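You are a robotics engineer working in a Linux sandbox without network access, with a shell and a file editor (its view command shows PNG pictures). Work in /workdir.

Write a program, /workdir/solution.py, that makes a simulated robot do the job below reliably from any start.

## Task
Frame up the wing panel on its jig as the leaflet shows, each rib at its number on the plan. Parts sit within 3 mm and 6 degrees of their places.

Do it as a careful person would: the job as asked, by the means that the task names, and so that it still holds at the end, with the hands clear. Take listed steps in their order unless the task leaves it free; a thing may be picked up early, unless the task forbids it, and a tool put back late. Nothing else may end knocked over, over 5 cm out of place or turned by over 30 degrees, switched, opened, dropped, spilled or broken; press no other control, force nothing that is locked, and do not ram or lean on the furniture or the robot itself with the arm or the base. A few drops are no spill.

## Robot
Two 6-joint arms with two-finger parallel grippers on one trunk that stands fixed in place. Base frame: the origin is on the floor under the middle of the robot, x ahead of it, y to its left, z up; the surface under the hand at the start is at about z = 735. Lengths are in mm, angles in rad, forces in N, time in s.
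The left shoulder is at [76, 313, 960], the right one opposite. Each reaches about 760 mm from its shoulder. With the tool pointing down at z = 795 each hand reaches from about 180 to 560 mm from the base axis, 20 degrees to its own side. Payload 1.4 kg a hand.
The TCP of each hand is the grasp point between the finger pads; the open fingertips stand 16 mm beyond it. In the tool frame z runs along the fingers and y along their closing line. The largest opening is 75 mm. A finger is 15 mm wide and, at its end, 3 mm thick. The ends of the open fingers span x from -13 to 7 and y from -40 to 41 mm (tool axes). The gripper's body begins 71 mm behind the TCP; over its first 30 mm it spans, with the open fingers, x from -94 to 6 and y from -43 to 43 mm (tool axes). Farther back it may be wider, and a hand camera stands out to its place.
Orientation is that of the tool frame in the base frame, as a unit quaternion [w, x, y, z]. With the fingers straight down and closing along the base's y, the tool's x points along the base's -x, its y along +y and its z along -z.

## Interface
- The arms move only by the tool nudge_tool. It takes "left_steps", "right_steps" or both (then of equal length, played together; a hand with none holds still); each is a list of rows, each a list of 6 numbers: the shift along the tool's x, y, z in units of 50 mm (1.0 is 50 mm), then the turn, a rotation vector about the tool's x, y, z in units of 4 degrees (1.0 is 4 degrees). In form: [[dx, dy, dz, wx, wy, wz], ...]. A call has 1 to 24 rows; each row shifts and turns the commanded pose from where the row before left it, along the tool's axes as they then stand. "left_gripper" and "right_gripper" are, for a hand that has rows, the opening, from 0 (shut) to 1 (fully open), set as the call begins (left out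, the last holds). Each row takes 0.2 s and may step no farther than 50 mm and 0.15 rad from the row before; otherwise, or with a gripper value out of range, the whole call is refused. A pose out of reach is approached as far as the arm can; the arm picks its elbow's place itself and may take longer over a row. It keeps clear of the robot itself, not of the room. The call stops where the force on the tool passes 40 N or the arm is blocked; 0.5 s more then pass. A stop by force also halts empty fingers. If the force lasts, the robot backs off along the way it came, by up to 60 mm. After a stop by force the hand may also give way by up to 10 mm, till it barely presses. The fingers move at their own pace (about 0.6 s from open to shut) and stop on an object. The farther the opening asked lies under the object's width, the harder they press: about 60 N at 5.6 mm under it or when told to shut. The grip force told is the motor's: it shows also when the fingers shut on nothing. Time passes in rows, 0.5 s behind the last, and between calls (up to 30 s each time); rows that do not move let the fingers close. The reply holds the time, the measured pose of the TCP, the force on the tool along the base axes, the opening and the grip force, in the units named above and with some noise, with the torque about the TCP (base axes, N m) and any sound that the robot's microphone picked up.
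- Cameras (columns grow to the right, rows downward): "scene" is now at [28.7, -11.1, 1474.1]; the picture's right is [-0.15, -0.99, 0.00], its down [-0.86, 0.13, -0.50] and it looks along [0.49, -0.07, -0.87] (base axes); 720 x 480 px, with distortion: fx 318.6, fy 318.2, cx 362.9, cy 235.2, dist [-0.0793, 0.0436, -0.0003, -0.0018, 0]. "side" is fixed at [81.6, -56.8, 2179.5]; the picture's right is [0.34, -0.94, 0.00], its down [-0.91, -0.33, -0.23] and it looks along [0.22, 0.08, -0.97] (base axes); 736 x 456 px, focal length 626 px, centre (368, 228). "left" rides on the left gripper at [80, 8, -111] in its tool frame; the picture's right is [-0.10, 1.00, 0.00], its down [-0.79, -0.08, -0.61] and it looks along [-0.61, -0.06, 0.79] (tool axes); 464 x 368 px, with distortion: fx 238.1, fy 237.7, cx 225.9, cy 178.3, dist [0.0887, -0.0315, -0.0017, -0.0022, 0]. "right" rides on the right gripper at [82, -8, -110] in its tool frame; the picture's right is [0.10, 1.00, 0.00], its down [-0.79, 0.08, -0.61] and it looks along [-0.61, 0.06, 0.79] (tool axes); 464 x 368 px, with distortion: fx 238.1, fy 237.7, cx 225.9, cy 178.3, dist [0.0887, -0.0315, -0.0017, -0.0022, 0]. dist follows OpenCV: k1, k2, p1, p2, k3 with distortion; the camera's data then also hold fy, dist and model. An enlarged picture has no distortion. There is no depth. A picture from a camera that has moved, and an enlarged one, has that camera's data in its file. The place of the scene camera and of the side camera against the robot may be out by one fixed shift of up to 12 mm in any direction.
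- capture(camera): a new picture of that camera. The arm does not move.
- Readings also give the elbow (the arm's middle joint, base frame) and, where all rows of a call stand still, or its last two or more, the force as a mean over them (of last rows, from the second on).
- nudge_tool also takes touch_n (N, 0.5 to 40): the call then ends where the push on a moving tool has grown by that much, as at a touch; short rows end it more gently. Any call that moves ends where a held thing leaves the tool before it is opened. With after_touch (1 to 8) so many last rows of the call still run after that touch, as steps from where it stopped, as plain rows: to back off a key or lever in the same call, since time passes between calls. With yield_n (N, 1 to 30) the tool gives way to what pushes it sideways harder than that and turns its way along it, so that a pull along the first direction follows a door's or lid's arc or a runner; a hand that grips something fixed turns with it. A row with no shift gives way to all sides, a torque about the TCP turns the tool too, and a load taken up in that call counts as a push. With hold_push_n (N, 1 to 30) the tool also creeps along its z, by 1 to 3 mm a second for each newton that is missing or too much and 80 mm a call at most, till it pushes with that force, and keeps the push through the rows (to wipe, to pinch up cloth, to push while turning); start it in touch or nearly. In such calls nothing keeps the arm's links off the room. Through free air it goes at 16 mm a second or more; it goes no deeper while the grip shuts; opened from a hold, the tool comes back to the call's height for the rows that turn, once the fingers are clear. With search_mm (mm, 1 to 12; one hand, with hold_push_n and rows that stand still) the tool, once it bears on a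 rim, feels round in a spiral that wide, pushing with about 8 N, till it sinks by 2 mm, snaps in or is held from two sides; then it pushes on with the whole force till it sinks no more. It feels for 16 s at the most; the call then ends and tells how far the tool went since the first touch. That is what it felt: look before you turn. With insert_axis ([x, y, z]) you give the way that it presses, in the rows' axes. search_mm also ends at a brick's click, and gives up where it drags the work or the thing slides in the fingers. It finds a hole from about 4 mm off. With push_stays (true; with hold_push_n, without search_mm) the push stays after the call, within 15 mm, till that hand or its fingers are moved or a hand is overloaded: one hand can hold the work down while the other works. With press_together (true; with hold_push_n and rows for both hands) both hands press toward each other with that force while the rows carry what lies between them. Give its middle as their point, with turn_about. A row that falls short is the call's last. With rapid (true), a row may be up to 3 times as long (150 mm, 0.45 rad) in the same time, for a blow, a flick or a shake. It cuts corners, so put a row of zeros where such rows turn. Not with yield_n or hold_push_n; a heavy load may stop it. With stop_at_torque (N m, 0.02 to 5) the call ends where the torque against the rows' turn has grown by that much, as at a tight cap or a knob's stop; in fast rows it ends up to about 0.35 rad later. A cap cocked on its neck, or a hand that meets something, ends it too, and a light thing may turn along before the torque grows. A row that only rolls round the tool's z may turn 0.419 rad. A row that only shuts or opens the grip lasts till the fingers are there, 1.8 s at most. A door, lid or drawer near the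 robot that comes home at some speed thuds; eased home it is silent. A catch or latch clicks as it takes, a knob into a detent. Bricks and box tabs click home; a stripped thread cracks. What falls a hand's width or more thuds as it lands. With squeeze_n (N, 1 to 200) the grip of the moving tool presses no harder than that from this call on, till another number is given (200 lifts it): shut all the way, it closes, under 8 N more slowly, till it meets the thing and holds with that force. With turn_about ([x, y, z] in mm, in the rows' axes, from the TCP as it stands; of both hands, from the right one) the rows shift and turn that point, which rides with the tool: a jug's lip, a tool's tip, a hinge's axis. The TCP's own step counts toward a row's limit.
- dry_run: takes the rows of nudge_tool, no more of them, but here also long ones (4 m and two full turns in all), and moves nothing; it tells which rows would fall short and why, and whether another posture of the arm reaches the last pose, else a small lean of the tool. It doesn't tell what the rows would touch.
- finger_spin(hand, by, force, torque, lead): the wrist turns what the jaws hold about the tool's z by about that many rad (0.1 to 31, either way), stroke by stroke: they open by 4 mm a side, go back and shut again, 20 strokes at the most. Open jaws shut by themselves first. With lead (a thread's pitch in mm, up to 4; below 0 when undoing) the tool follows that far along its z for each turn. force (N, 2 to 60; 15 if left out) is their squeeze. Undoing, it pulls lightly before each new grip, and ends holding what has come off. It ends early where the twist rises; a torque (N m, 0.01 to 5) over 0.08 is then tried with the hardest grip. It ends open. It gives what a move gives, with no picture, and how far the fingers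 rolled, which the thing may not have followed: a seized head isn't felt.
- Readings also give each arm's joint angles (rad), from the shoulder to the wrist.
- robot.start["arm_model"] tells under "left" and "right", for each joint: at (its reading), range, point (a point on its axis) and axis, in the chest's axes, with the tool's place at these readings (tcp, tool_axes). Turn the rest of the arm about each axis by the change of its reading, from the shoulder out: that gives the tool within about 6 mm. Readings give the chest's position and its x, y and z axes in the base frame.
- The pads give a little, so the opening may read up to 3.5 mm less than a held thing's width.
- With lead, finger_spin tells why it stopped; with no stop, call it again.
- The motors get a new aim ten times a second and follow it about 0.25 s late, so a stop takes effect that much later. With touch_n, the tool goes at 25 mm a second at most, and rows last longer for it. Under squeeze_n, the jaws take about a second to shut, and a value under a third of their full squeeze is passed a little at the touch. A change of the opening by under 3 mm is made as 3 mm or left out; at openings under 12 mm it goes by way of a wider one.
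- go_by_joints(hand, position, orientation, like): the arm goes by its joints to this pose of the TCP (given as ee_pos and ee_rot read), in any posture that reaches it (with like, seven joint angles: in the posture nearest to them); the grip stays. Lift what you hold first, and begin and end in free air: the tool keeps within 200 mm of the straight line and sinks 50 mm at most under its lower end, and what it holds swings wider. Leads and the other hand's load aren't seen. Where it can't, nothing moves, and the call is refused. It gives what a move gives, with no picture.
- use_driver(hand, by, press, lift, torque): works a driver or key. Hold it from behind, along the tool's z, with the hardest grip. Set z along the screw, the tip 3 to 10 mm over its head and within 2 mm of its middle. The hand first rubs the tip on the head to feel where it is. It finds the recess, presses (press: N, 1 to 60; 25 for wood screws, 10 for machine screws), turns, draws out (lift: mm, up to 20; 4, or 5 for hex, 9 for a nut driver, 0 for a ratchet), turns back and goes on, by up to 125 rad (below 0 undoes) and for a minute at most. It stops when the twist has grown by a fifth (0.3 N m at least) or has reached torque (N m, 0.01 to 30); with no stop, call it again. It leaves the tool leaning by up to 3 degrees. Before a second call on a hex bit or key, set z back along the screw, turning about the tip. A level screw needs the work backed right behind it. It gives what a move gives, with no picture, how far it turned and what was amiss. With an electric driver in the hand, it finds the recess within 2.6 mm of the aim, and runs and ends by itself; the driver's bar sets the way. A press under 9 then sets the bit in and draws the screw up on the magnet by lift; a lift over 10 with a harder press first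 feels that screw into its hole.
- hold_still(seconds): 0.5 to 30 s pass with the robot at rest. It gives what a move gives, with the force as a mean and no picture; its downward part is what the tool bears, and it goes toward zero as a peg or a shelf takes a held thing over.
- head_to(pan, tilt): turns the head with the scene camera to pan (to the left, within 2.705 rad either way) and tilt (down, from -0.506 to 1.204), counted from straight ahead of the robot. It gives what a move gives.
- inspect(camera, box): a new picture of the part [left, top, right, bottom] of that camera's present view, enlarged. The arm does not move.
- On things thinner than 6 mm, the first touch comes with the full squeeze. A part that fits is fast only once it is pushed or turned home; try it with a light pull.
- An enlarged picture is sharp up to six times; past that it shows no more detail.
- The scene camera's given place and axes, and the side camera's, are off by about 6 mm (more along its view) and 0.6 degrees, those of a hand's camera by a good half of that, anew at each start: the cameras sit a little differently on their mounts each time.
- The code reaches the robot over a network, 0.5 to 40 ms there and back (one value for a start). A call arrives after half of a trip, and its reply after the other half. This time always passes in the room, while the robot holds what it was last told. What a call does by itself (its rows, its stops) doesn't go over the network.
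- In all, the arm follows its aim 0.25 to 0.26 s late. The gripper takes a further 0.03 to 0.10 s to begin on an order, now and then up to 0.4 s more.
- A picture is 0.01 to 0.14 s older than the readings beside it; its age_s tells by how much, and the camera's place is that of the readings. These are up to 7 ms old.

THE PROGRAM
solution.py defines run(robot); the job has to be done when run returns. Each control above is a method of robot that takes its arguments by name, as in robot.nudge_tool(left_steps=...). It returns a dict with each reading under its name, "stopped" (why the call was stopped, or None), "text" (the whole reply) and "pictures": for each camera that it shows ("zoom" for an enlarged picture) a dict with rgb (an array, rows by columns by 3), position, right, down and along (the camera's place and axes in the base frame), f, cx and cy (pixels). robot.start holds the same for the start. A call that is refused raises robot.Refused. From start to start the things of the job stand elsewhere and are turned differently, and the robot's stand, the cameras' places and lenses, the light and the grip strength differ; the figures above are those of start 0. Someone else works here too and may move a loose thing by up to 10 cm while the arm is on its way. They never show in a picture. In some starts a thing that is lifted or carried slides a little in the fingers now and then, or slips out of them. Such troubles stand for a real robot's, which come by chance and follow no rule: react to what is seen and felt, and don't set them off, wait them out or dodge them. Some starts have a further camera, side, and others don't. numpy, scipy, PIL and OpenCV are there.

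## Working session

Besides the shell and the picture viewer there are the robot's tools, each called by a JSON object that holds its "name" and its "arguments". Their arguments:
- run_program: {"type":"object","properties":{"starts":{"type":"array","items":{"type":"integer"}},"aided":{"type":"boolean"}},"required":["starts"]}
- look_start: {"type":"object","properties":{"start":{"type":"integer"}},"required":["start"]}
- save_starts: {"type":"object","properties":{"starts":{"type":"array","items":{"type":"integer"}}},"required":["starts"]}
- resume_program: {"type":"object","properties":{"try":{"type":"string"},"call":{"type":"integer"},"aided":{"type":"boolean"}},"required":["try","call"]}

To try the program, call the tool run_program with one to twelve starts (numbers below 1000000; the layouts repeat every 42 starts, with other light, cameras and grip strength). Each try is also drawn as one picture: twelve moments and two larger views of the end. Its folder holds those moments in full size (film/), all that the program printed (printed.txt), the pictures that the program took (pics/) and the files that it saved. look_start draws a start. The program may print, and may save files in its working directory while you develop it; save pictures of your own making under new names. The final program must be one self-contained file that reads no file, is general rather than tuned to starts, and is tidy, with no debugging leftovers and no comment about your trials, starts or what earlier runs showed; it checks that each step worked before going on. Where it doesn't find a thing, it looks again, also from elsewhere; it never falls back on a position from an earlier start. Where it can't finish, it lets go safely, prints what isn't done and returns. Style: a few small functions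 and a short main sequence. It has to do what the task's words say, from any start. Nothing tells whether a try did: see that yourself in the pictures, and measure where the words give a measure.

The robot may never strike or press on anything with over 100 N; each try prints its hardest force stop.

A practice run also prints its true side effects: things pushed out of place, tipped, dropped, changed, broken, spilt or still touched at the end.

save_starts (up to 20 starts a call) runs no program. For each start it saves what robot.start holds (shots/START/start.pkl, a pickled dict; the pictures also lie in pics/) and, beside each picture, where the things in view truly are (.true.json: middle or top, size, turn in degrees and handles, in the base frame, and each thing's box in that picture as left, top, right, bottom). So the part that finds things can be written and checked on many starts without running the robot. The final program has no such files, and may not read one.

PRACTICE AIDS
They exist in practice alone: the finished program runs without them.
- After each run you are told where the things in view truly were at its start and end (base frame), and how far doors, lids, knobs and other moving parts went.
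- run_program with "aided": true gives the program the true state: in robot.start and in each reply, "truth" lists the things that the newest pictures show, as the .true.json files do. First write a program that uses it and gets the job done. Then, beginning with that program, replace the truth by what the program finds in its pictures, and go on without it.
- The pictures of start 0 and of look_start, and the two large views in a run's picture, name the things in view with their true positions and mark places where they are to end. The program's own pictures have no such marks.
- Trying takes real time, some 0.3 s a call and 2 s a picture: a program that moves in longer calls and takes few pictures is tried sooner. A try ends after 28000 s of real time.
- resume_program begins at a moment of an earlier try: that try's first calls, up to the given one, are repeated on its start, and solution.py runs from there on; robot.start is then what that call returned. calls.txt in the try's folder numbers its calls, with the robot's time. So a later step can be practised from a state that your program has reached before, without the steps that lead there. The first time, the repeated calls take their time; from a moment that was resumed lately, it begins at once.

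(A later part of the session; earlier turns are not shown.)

View /workdir/runs/002_start0/pics/002_zoom.png

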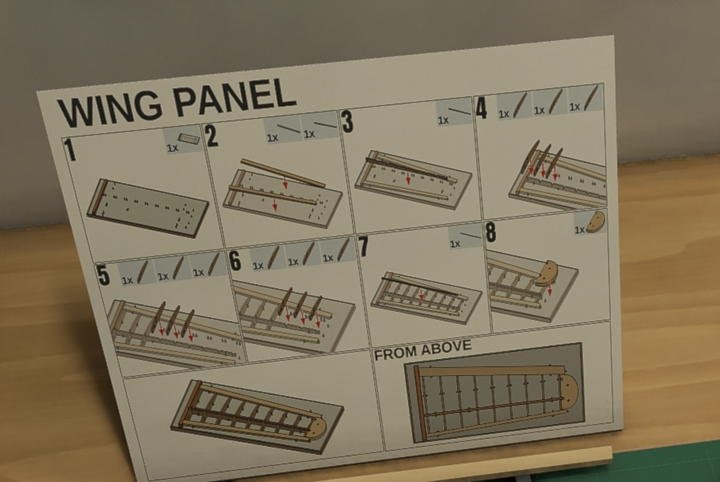

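View /workdir/runs/002_start0/pics/003_zoom.png

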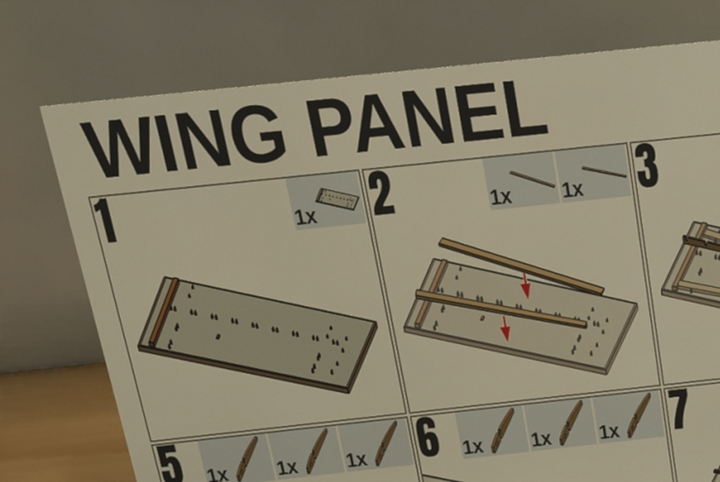

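View /workdir/runs/002_start0/pics/004_zoom.png

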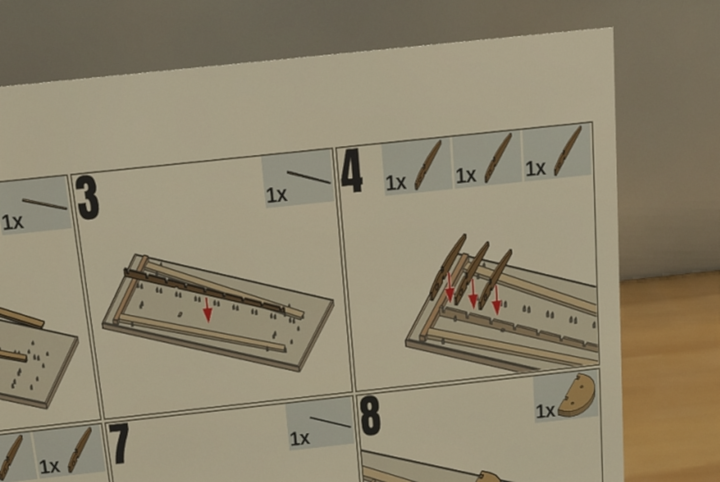

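View /workdir/runs/002_start0/pics/005_zoom.png

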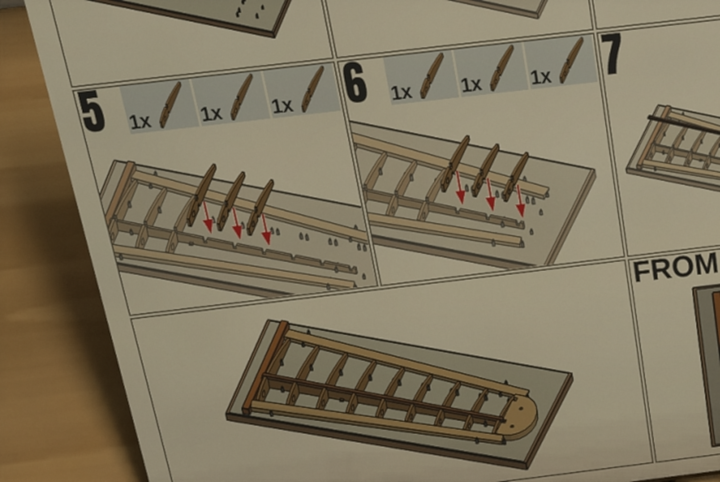

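View /workdir/runs/002_start0/pics/006_zoom.png

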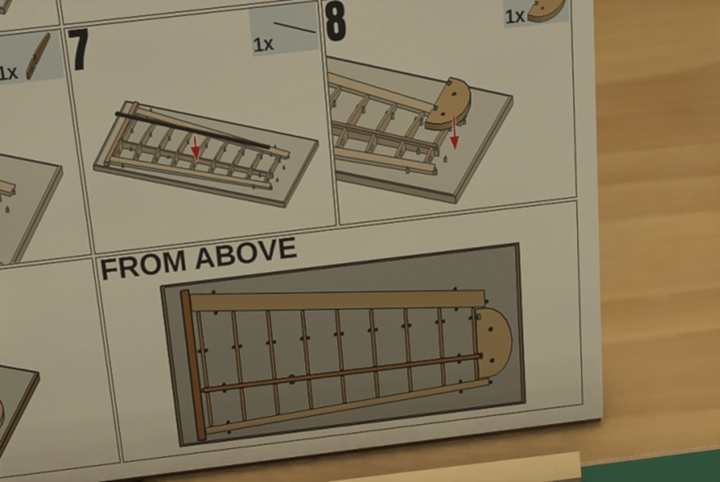

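View /workdir/runs/002_start0/pics/007_zoom.png

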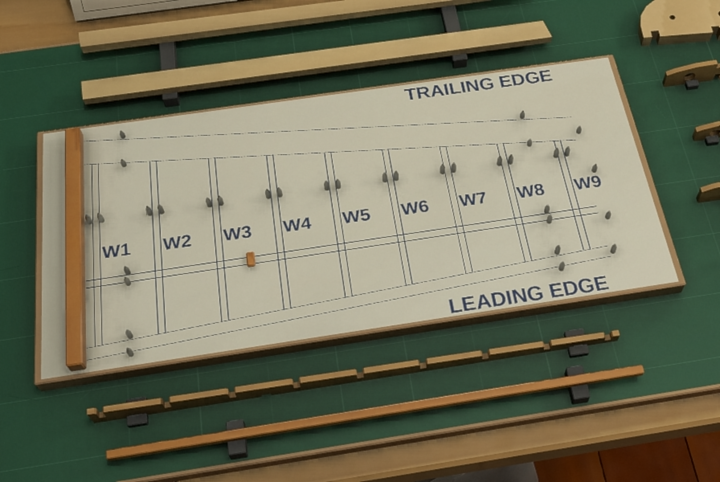

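View /workdir/runs/002_start0/pics/008_zoom.png

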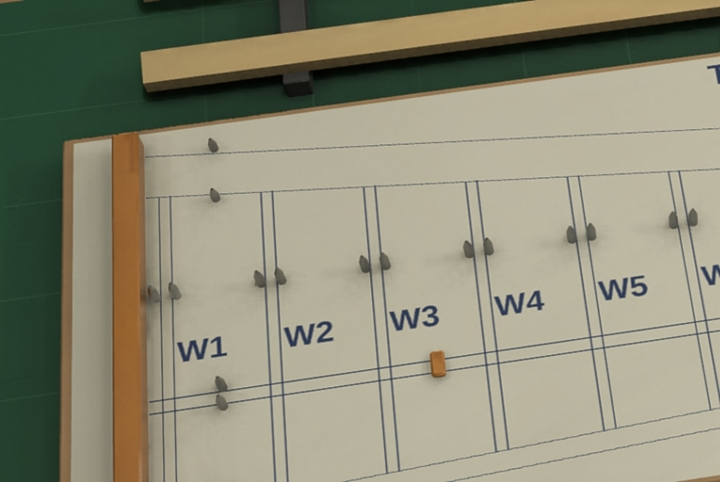

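View /workdir/runs/002_start0/pics/009_zoom.png

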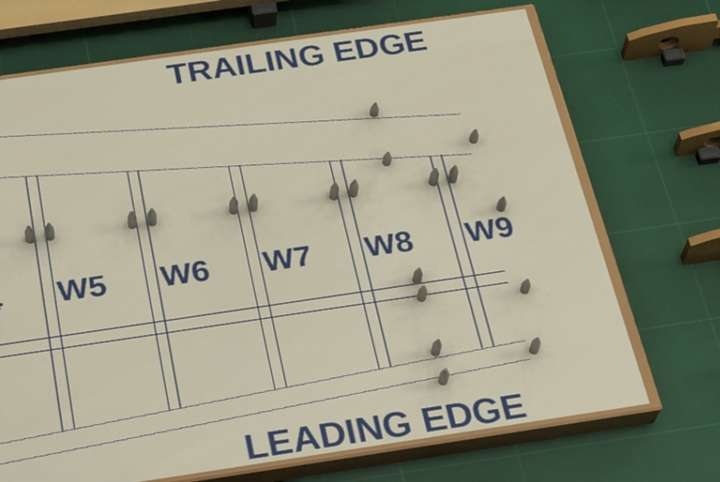

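View /workdir/runs/002_start0/pics/010_zoom.png

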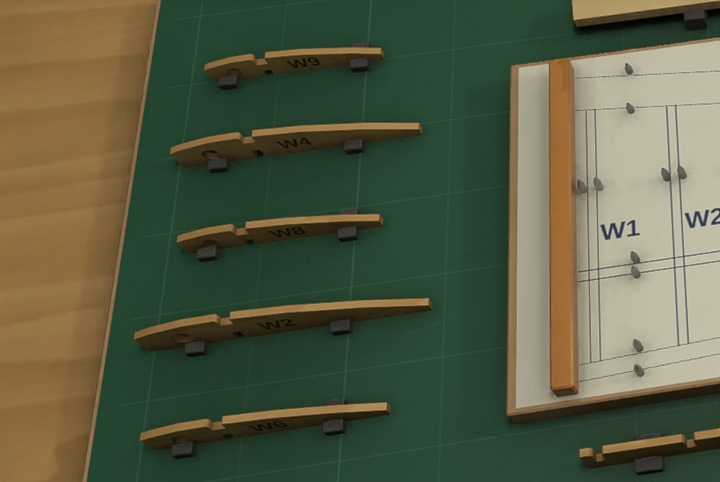

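View /workdir/runs/002_start0/pics/011_zoom.png

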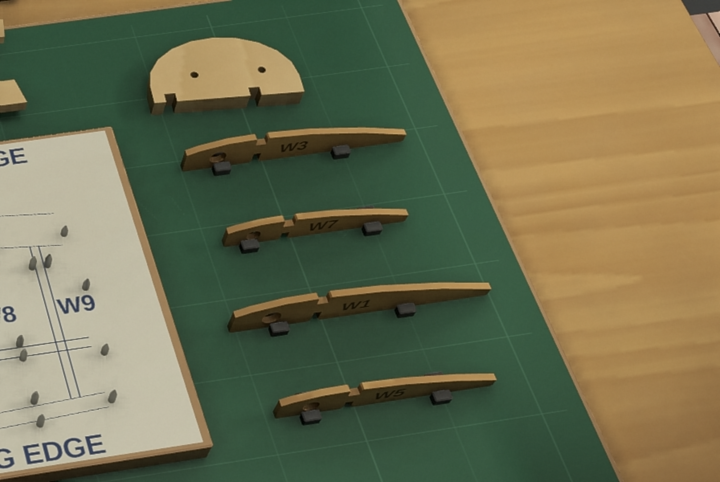

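View /workdir/runs/002_start0/pics/012_zoom.png

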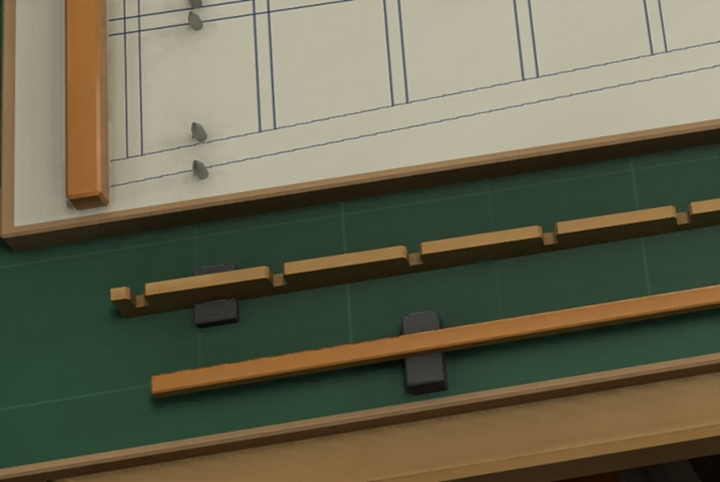

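View /workdir/runs/002_start0/film.png

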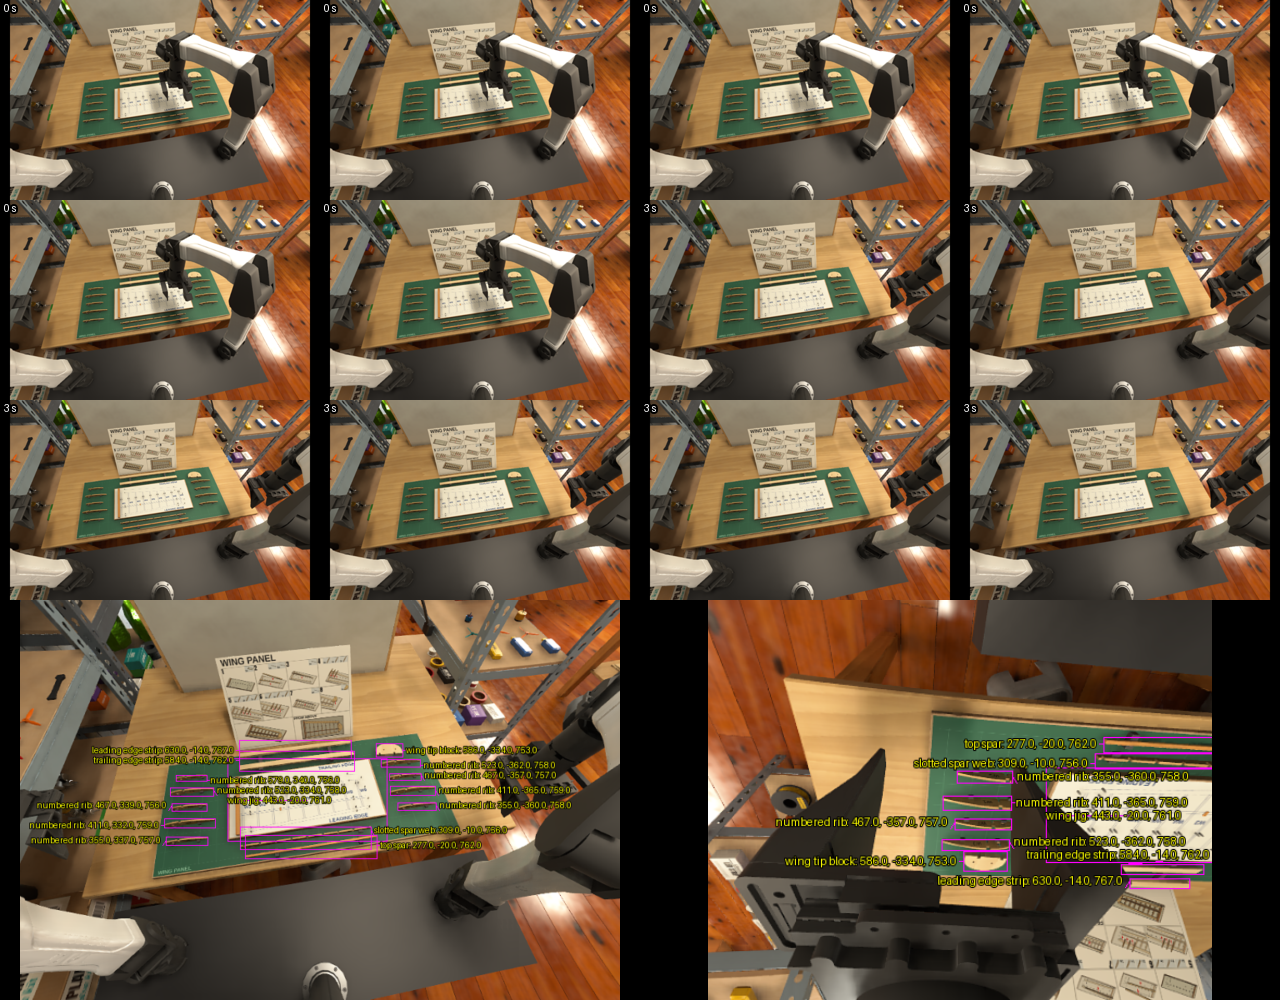

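```bash
cd /workdir && python3 -c "
import json,pickle
for s in range(20):
    d=pickle.load(open(f'shots/{s}/start.pkl','rb'))
    T={}
    for c in ['scene','side','left','right']:
        try: t=json.load(open(f'shots/{s}/pics/000_{c}.true.json'))['things']
        except: continue
        for x in t: T[(x['name'],tuple(x['centre']))]=x
    print('==',s,d['left_ee_pos'],d['right_ee_pos'],d['head pan, tilt'],d['chest position'],list(d['pictures']))
    if s<6:
      for x in T.values(): print('  ',x['name'],x['centre'],x['size'],x['yaw'],x['tilt'])
    else:
      for x in T.values():
        if x['name'] in('wing jig','wing tip block'): print('  ',x['name'],x['centre'],x['size'],x['yaw'],x['tilt'])
"
python3 -c "
from PIL import Image
import pickle
W=Image.new('RGB',(480*4,320*5))
for s in range(20):
    d=pickle.load(open(f'/workdir/shots/{s}/start.pkl','rb'))
    W.paste(Image.fromarray(d['pictures']['scene']['rgb']).resize((480,320)),((s%4)*480,(s//4)*320))
W.save('/workdir/pics/all.png')
"
```

```text
== 0 [244.7, 483.5, 1017.8] [312.4, -114.5, 966.1] [-0.148, 1.047] [-0.0, -0.2, 960.0] ['scene', 'right', 'left', 'side']
   wing jig [443.0, -20.0, 761.0] [470.0, 214.0, 28.0] -90.0 0
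   leading edge strip [630.0, -14.0, 767.0] [384.0, 28.0, 17.0] -93.0 0
   trailing edge strip [584.0, -14.0, 762.0] [384.0, 63.0, 7.0] -84.0 0
   slotted spar web [309.0, -10.0, 756.0] [376.0, 4.0, 19.0] -90.0 0
   numbered rib [411.0, -365.0, 759.0] [4.0, 152.0, 25.0] -180.0 0
   numbered rib [411.0, 332.0, 759.0] [4.0, 145.0, 24.0] 180.0 0
   numbered rib [523.0, -362.0, 758.0] [4.0, 138.0, 23.0] 180.0 0
   numbered rib [523.0, 334.0, 758.0] [4.0, 131.0, 22.0] 180.0 0
   numbered rib [355.0, -360.0, 758.0] [4.0, 124.0, 21.0] -180.0 0
   numbered rib [355.0, 337.0, 757.0] [4.0, 117.0, 20.0] -180.0 0
   numbered rib [467.0, -357.0, 757.0] [4.0, 110.0, 19.0] 180.0 0
   numbered rib [467.0, 339.0, 756.0] [4.0, 103.0, 18.0] 180.0 0
   numbered rib [579.0, 340.0, 756.0] [4.0, 96.0, 17.0] 180.0 0
   top spar [277.0, -20.0, 762.0] [372.0, 6.0, 6.0] -90.0 0
   wing tip block [586.0, -334.0, 753.0] [47.0, 92.0, 12.0] -4.0 0
   carbon arm [199.0, 684.0, 952.0] [115.0, 26.0, 5.0] 3.0 0
== 1 [354.1, 278.6, 965.3] [269.3, -68.8, 1017.6] [0.024, 1.037] [-0.1, -0.1, 960.1] ['scene', 'right', 'left', 'side']
   wing jig [443.0, 30.0, 761.0] [470.0, 214.0, 28.0] -90.0 0
   leading edge strip [630.0, 36.0, 767.0] [384.0, 28.0, 17.0] -93.0 0
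   trailing edge strip [584.0, 36.0, 762.0] [384.0, 63.0, 7.0] -84.0 0
   slotted spar web [309.0, 40.0, 756.0] [376.0, 4.0, 19.0] -90.0 0
   numbered rib [411.0, -315.0, 759.0] [4.0, 152.0, 25.0] -180.0 0
   numbered rib [411.0, 382.0, 759.0] [4.0, 145.0, 24.0] 180.0 0
   numbered rib [523.0, -312.0, 758.0] [4.0, 138.0, 23.0] 180.0 0
   numbered rib [523.0, 384.0, 758.0] [4.0, 131.0, 22.0] 180.0 0
   numbered rib [355.0, -310.0, 758.0] [4.0, 124.0, 21.0] -180.0 0
   numbered rib [355.0, 387.0, 757.0] [4.0, 117.0, 20.0] -180.0 0
   numbered rib [467.0, -307.0, 757.0] [4.0, 110.0, 19.0] 180.0 0
   numbered rib [467.0, 389.0, 756.0] [4.0, 103.0, 18.0] 180.0 0
   numbered rib [579.0, 390.0, 756.0] [4.0, 96.0, 17.0] 180.0 0
   top spar [277.0, 30.0, 762.0] [372.0, 6.0, 6.0] -90.0 0
   wing tip block [586.0, -284.0, 753.0] [47.0, 92.0, 12.0] -4.0 0
   green project board [455.0, 30.0, 747.0] [900.0, 390.0, 24.0] -90.0 0
== 2 [267.8, 56.6, 966.7] [297.1, -151.3, 965.0] [-0.166, 1.058] [-0.1, -0.1, 959.9] ['scene', 'right', 'left', 'side']
   wing jig [443.0, -120.0, 761.0] [470.0, 214.0, 28.0] -90.0 0
   leading edge strip [630.0, -114.0, 767.0] [384.0, 28.0, 17.0] -93.0 0
   trailing edge strip [584.0, -114.0, 762.0] [384.0, 63.0, 7.0] -84.0 0
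   slotted spar web [309.0, -110.0, 756.0] [376.0, 4.0, 19.0] -90.0 0
   numbered rib [411.0, -465.0, 759.0] [4.0, 152.0, 25.0] -180.0 0
   numbered rib [411.0, 232.0, 759.0] [4.0, 145.0, 24.0] 180.0 0
   numbered rib [523.0, -462.0, 758.0] [4.0, 138.0, 23.0] 180.0 0
   numbered rib [523.0, 234.0, 758.0] [4.0, 131.0, 22.0] 180.0 0
   numbered rib [355.0, -460.0, 758.0] [4.0, 124.0, 21.0] -180.0 0
   numbered rib [355.0, 237.0, 757.0] [4.0, 117.0, 20.0] -180.0 0
   numbered rib [467.0, -457.0, 757.0] [4.0, 110.0, 19.0] 180.0 0
   numbered rib [467.0, 239.0, 756.0] [4.0, 103.0, 18.0] 180.0 0
   numbered rib [579.0, 240.0, 756.0] [4.0, 96.0, 17.0] 180.0 0
   top spar [277.0, -120.0, 762.0] [372.0, 6.0, 6.0] -90.0 0
   wing tip block [586.0, -434.0, 753.0] [47.0, 92.0, 12.0] -4.0 0
   green project board [455.0, -120.0, 747.0] [900.0, 390.0, 24.0] -90.0 0
== 3 [300.4, 146.1, 965.5] [278.0, -436.8, 962.2] [-0.136, 1.058] [-0.1, -0.0, 960.1] ['scene', 'right', 'left', 'side']
   wing jig [443.0, -20.0, 761.0] [470.0, 214.0, 28.0] -90.0 0
   leading edge strip [630.0, -14.0, 767.0] [384.0, 28.0, 17.0] -93.0 0
   trailing edge strip [584.0, -14.0, 762.0] [384.0, 63.0, 7.0] -84.0 0
   slotted spar web [309.0, -10.0, 756.0] [376.0, 4.0, 19.0] -90.0 0
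   numbered rib [411.0, -365.0, 759.0] [4.0, 152.0, 25.0] -180.0 0
   numbered rib [411.0, 332.0, 759.0] [4.0, 145.0, 24.0] 180.0 0
   numbered rib [523.0, -362.0, 758.0] [4.0, 138.0, 23.0] 180.0 0
   numbered rib [523.0, 334.0, 758.0] [4.0, 131.0, 22.0] 180.0 0
   numbered rib [355.0, -360.0, 758.0] [4.0, 124.0, 21.0] -180.0 0
   numbered rib [355.0, 337.0, 757.0] [4.0, 117.0, 20.0] -180.0 0
   numbered rib [467.0, -357.0, 757.0] [4.0, 110.0, 19.0] 180.0 0
   numbered rib [467.0, 339.0, 756.0] [4.0, 103.0, 18.0] 180.0 0
   numbered rib [579.0, 340.0, 756.0] [4.0, 96.0, 17.0] 180.0 0
   top spar [277.0, -20.0, 762.0] [372.0, 6.0, 6.0] -90.0 0
   wing tip block [586.0, -334.0, 753.0] [47.0, 92.0, 12.0] -4.0 0
   green project board [455.0, -20.0, 747.0] [900.0, 390.0, 24.0] -90.0 0
== 4 [339.0, 203.8, 965.7] [290.7, -412.4, 962.2] [0.056, 1.054] [-0.0, 0.1, 960.1] ['scene', 'right', 'left', 'side']
   wing jig [443.0, 30.0, 761.0] [470.0, 214.0, 28.0] -90.0 0
   leading edge strip [630.0, 36.0, 767.0] [384.0, 28.0, 17.0] -93.0 0
   trailing edge strip [584.0, 36.0, 762.0] [384.0, 63.0, 7.0] -84.0 0
   slotted spar web [309.0, 40.0, 756.0] [376.0, 4.0, 19.0] -90.0 0
   numbered rib [411.0, -315.0, 759.0] [4.0, 152.0, 25.0] -180.0 0
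   numbered rib [411.0, 382.0, 759.0] [4.0, 145.0, 24.0] 180.0 0
   numbered rib [523.0, -312.0, 758.0] [4.0, 138.0, 23.0] 180.0 0
   numbered rib [523.0, 384.0, 758.0] [4.0, 131.0, 22.0] 180.0 0
   numbered rib [355.0, -310.0, 758.0] [4.0, 124.0, 21.0] -180.0 0
   numbered rib [355.0, 387.0, 757.0] [4.0, 117.0, 20.0] -180.0 0
   numbered rib [467.0, -307.0, 757.0] [4.0, 110.0, 19.0] 180.0 0
   numbered rib [467.0, 389.0, 756.0] [4.0, 103.0, 18.0] 180.0 0
   numbered rib [579.0, 390.0, 756.0] [4.0, 96.0, 17.0] 180.0 0
   top spar [277.0, 30.0, 762.0] [372.0, 6.0, 6.0] -90.0 0
   wing tip block [586.0, -284.0, 753.0] [47.0, 92.0, 12.0] -4.0 0
   green project board [455.0, 30.0, 747.0] [900.0, 390.0, 24.0] -90.0 0
== 5 [290.7, 269.0, 995.9] [306.9, -379.3, 961.4] [0.131, 1.084] [0.1, 0.1, 959.9] ['scene', 'right', 'left', 'side']
   wing jig [393.0, 80.0, 761.0] [470.0, 214.0, 28.0] -90.0 0
   leading edge strip [580.0, 86.0, 767.0] [384.0, 28.0, 17.0] -93.0 0
   trailing edge strip [534.0, 86.0, 762.0] [384.0, 63.0, 7.0] -84.0 0
   slotted spar web [259.0, 90.0, 756.0] [376.0, 4.0, 19.0] -90.0 0
   numbered rib [361.0, -265.0, 759.0] [4.0, 152.0, 25.0] -180.0 0
   numbered rib [361.0, 432.0, 759.0] [4.0, 145.0, 24.0] 180.0 0
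   numbered rib [473.0, -262.0, 758.0] [4.0, 138.0, 23.0] 180.0 0
   numbered rib [473.0, 434.0, 758.0] [4.0, 131.0, 22.0] 180.0 0
   numbered rib [305.0, -260.0, 758.0] [4.0, 124.0, 21.0] -180.0 0
   numbered rib [305.0, 437.0, 757.0] [4.0, 117.0, 20.0] -180.0 0
   numbered rib [417.0, -257.0, 757.0] [4.0, 110.0, 19.0] 180.0 0
   numbered rib [417.0, 439.0, 756.0] [4.0, 103.0, 18.0] 180.0 0
   numbered rib [529.0, 440.0, 756.0] [4.0, 96.0, 17.0] 180.0 0
   top spar [227.0, 80.0, 762.0] [372.0, 6.0, 6.0] -90.0 0
   wing tip block [536.0, -234.0, 753.0] [47.0, 92.0, 12.0] -4.0 0
   green project board [405.0, 80.0, 747.0] [900.0, 390.0, 24.0] -90.0 0
== 6 [257.1, 87.5, 1003.3] [326.1, -221.4, 965.0] [-0.225, 1.086] [0.1, -0.2, 960.0] ['scene', 'right', 'left', 'side']
   wing jig [393.0, -120.0, 761.0] [470.0, 214.0, 28.0] -90.0 0
   wing tip block [536.0, -434.0, 753.0] [47.0, 92.0, 12.0] -4.0 0
== 7 [280.3, 440.1, 1011.2] [303.4, -133.3, 1008.3] [-0.07, 1.059] [0.1, -0.1, 960.1] ['scene', 'right', 'left', 'side']
   wing jig [443.0, -120.0, 761.0] [470.0, 214.0, 28.0] -90.0 0
   wing tip block [586.0, -434.0, 753.0] [47.0, 92.0, 12.0] -4.0 0
== 8 [263.3, 463.8, 961.8] [262.1, -461.0, 997.9] [-0.059, 0.888] [-0.2, -0.0, 960.0] ['scene', 'right', 'left', 'side']
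   wing jig [493.0, -70.0, 761.0] [470.0, 214.0, 28.0] -90.0 0
   wing tip block [636.0, -384.0, 753.0] [47.0, 92.0, 12.0] -4.0 0
== 9 [263.6, 462.7, 983.7] [261.5, -460.2, 963.5] [-0.319, 1.14] [-0.1, 0.1, 960.0] ['scene', 'right', 'left', 'side']
   wing jig [443.0, -70.0, 761.0] [470.0, 214.0, 28.0] -90.0 0
   wing tip block [586.0, -384.0, 753.0] [47.0, 92.0, 12.0] -4.0 0
== 10 [345.0, 242.8, 965.3] [291.9, -411.7, 964.4] [0.028, 1.049] [0.1, -0.1, 960.0] ['scene', 'right', 'left', 'side']
   wing jig [443.0, 30.0, 761.0] [470.0, 214.0, 28.0] -90.0 0
   wing tip block [586.0, -284.0, 753.0] [47.0, 92.0, 12.0] -4.0 0
== 11 [226.3, 501.4, 989.5] [288.1, -417.8, 984.5] [0.033, 1.19] [0.0, -0.1, 960.1] ['scene', 'right', 'left', 'side']
   wing jig [493.0, 30.0, 761.0] [470.0, 214.0, 28.0] -90.0 0
   wing tip block [636.0, -284.0, 753.0] [47.0, 92.0, 12.0] -4.0 0
== 12 [357.1, 239.7, 965.5] [311.1, -115.0, 965.9] [0.052, 1.019] [0.1, 0.2, 959.7] ['scene', 'right', 'left', 'side']
   wing jig [493.0, -20.0, 761.0] [470.0, 214.0, 28.0] -90.0 0
   wing tip block [636.0, -334.0, 753.0] [47.0, 92.0, 12.0] -4.0 0
== 13 [271.1, 321.5, 1027.4] [306.0, -378.8, 962.5] [0.035, 1.087] [-0.1, -0.0, 960.1] ['scene', 'right', 'left', 'side']
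   wing jig [393.0, 80.0, 761.0] [470.0, 214.0, 28.0] -90.0 0
   wing tip block [536.0, -234.0, 753.0] [47.0, 92.0, 12.0] -4.0 0
== 14 [314.5, 110.5, 966.1] [261.4, -461.4, 962.8] [-0.159, 1.087] [-0.2, -0.0, 959.7] ['scene', 'right', 'left', 'side']
   wing jig [393.0, -70.0, 761.0] [470.0, 214.0, 28.0] -90.0 0
   wing tip block [536.0, -384.0, 753.0] [47.0, 92.0, 12.0] -4.0 0
== 15 [325.6, 225.1, 1001.8] [312.5, -115.0, 965.6] [0.009, 1.035] [0.2, 0.1, 960.0] ['scene', 'right', 'left', 'side']
   wing jig [443.0, -20.0, 761.0] [470.0, 214.0, 28.0] -90.0 0
   wing tip block [586.0, -334.0, 753.0] [47.0, 92.0, 12.0] -4.0 0
== 16 [267.0, 64.5, 1010.2] [338.2, -201.9, 965.1] [-0.168, 1.086] [0.0, 0.0, 960.0] ['scene', 'right', 'left', 'side']
   wing jig [393.0, -120.0, 761.0] [470.0, 214.0, 28.0] -90.0 0
   wing tip block [536.0, -434.0, 753.0] [47.0, 92.0, 12.0] -4.0 0
== 17 [280.7, 439.7, 1016.1] [349.0, -182.2, 965.3] [-0.384, 1.143] [0.0, 0.1, 960.0] ['scene', 'right', 'left', 'side']
   wing jig [443.0, -120.0, 761.0] [470.0, 214.0, 28.0] -90.0 0
   wing tip block [586.0, -434.0, 753.0] [47.0, 92.0, 12.0] -4.0 0
== 18 [374.6, 203.9, 966.1] [301.5, -141.5, 965.5] [-0.002, 0.995] [0.1, 0.1, 960.0] ['scene', 'right', 'left', 'side']
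   wing jig [493.0, -70.0, 761.0] [470.0, 214.0, 28.0] -90.0 0
   wing tip block [636.0, -384.0, 753.0] [47.0, 92.0, 12.0] -4.0 0
== 19 [310.7, 125.0, 1001.4] [298.6, -145.1, 965.5] [-0.075, 1.044] [-0.2, 0.1, 959.9] ['scene', 'right', 'left', 'side']
   wing jig [443.0, -70.0, 761.0] [470.0, 214.0, 28.0] -90.0 0
   wing tip block [586.0, -384.0, 753.0] [47.0, 92.0, 12.0] -4.0 0
```

View /workdir/pics/all.png

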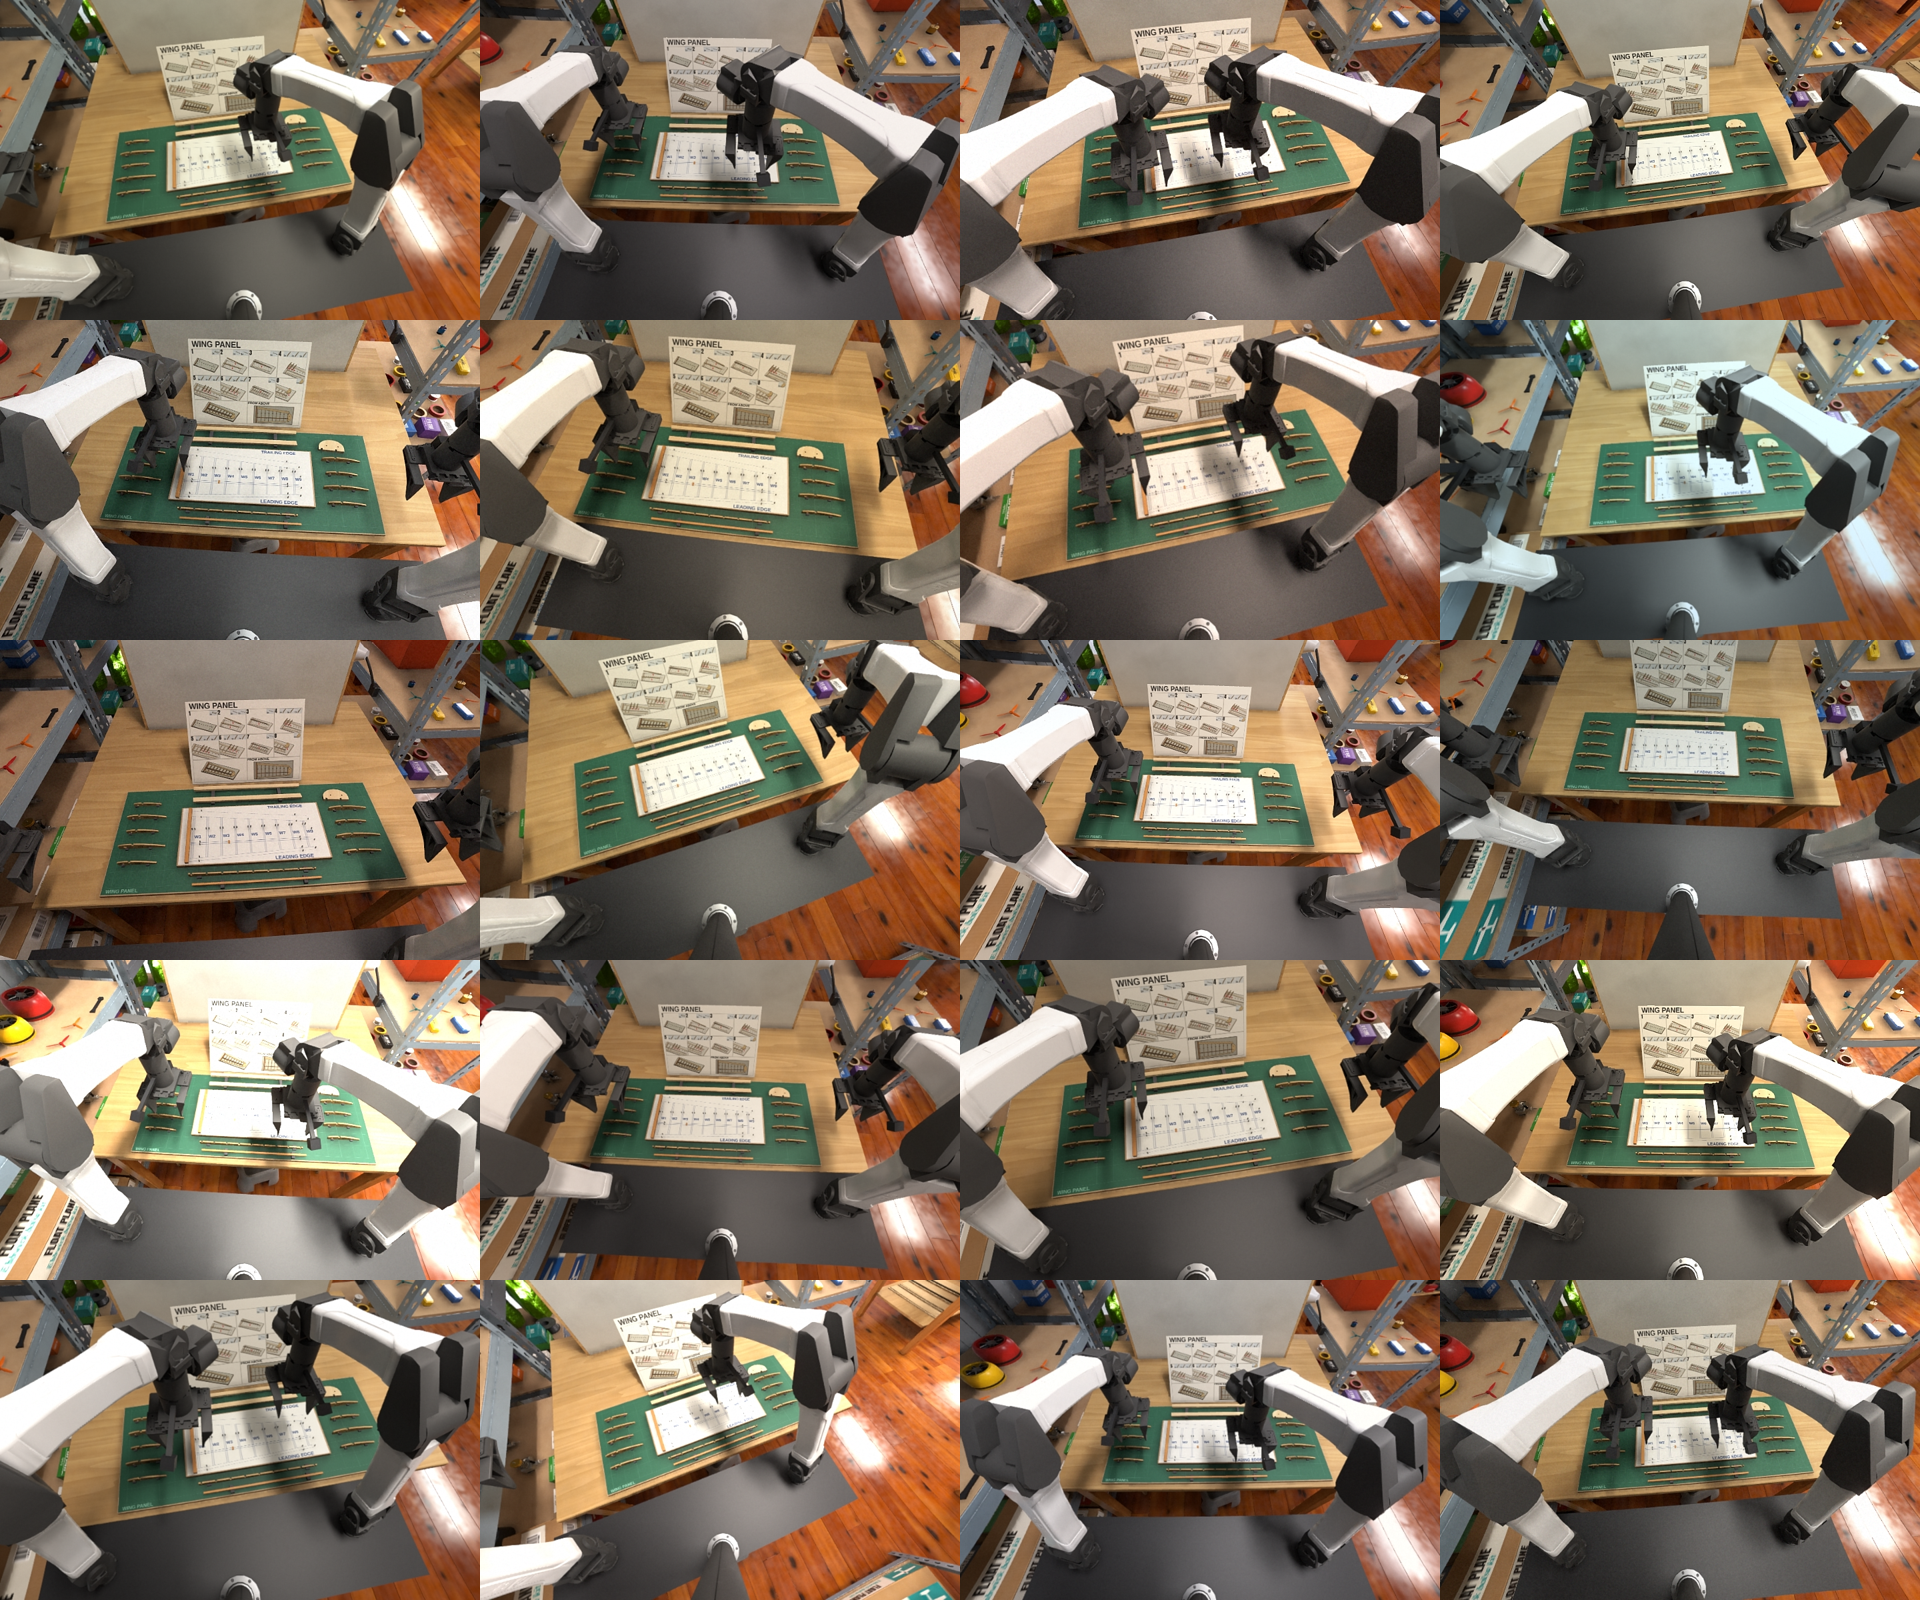

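{"name": "save_starts", "arguments": {"starts": [20,21,22,23,24,25,26,27,28,29,30,31,32,33,34,35,36,37,38,39]}}

```text
shots/20: start.pkl, pics/000_scene.true.json, pics/000_right.true.json, pics/000_left.true.json, pics/000_side.true.json
shots/21: start.pkl, pics/000_scene.true.json, pics/000_right.true.json, pics/000_left.true.json, pics/000_side.true.json
shots/22: start.pkl, pics/000_scene.true.json, pics/000_right.true.json, pics/000_left.true.json, pics/000_side.true.json
shots/23: start.pkl, pics/000_scene.true.json, pics/000_right.true.json, pics/000_left.true.json, pics/000_side.true.json
shots/24: start.pkl, pics/000_scene.true.json, pics/000_right.true.json, pics/000_left.true.json, pics/000_side.true.json
shots/25: start.pkl, pics/000_scene.true.json, pics/000_right.true.json, pics/000_left.true.json, pics/000_side.true.json
shots/26: start.pkl, pics/000_scene.true.json, pics/000_right.true.json, pics/000_left.true.json, pics/000_side.true.json
shots/27: start.pkl, pics/000_scene.true.json, pics/000_right.true.json, pics/000_left.true.json, pics/000_side.true.json
shots/28: start.pkl, pics/000_scene.true.json, pics/000_right.true.json, pics/000_left.true.json, pics/000_side.true.json
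shots/29: start.pkl, pics/000_scene.true.json, pics/000_right.true.json, pics/000_left.true.json, pics/000_side.true.json
shots/30: start.pkl, pics/000_scene.true.json, pics/000_right.true.json, pics/000_left.true.json, pics/000_side.true.json
shots/31: start.pkl, pics/000_scene.true.json, pics/000_right.true.json, pics/000_left.true.json, pics/000_side.true.json
shots/32: start.pkl, pics/000_scene.true.json, pics/000_right.true.json, pics/000_left.true.json, pics/000_side.true.json
shots/33: start.pkl, pics/000_scene.true.json, pics/000_right.true.json, pics/000_left.true.json, pics/000_side.true.json
shots/34: start.pkl, pics/000_scene.true.json, pics/000_right.true.json, pics/000_left.true.json, pics/000_side.true.json
shots/35: start.pkl, pics/000_scene.true.json, pics/000_right.true.json, pics/000_left.true.json, pics/000_side.true.json
shots/36: start.pkl, pics/000_scene.true.json, pics/000_right.true.json, pics/000_left.true.json, pics/000_side.true.json
shots/37: start.pkl, pics/000_scene.true.json, pics/000_right.true.json, pics/000_left.true.json, pics/000_side.true.json
shots/38: start.pkl, pics/000_scene.true.json, pics/000_right.true.json, pics/000_left.true.json, pics/000_side.true.json
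shots/39: start.pkl, pics/000_scene.true.json, pics/000_right.true.json, pics/000_left.true.json, pics/000_side.true.json
```

{"name": "save_starts", "arguments": {"starts": [40,41,42,43,100,1000,54321]}}

```text
shots/40: start.pkl, pics/000_scene.true.json, pics/000_right.true.json, pics/000_left.true.json, pics/000_side.true.json
shots/41: start.pkl, pics/000_scene.true.json, pics/000_right.true.json, pics/000_left.true.json, pics/000_side.true.json
shots/42: start.pkl, pics/000_scene.true.json, pics/000_right.true.json, pics/000_left.true.json, pics/000_side.true.json
shots/43: start.pkl, pics/000_scene.true.json, pics/000_right.true.json, pics/000_left.true.json, pics/000_side.true.json
shots/100: start.pkl, pics/000_scene.true.json, pics/000_right.true.json, pics/000_left.true.json, pics/000_side.true.json
shots/1000: start.pkl, pics/000_scene.true.json, pics/000_right.true.json, pics/000_left.true.json, pics/000_side.true.json
shots/54321: start.pkl, pics/000_scene.true.json, pics/000_right.true.json, pics/000_left.true.json, pics/000_side.true.json
```

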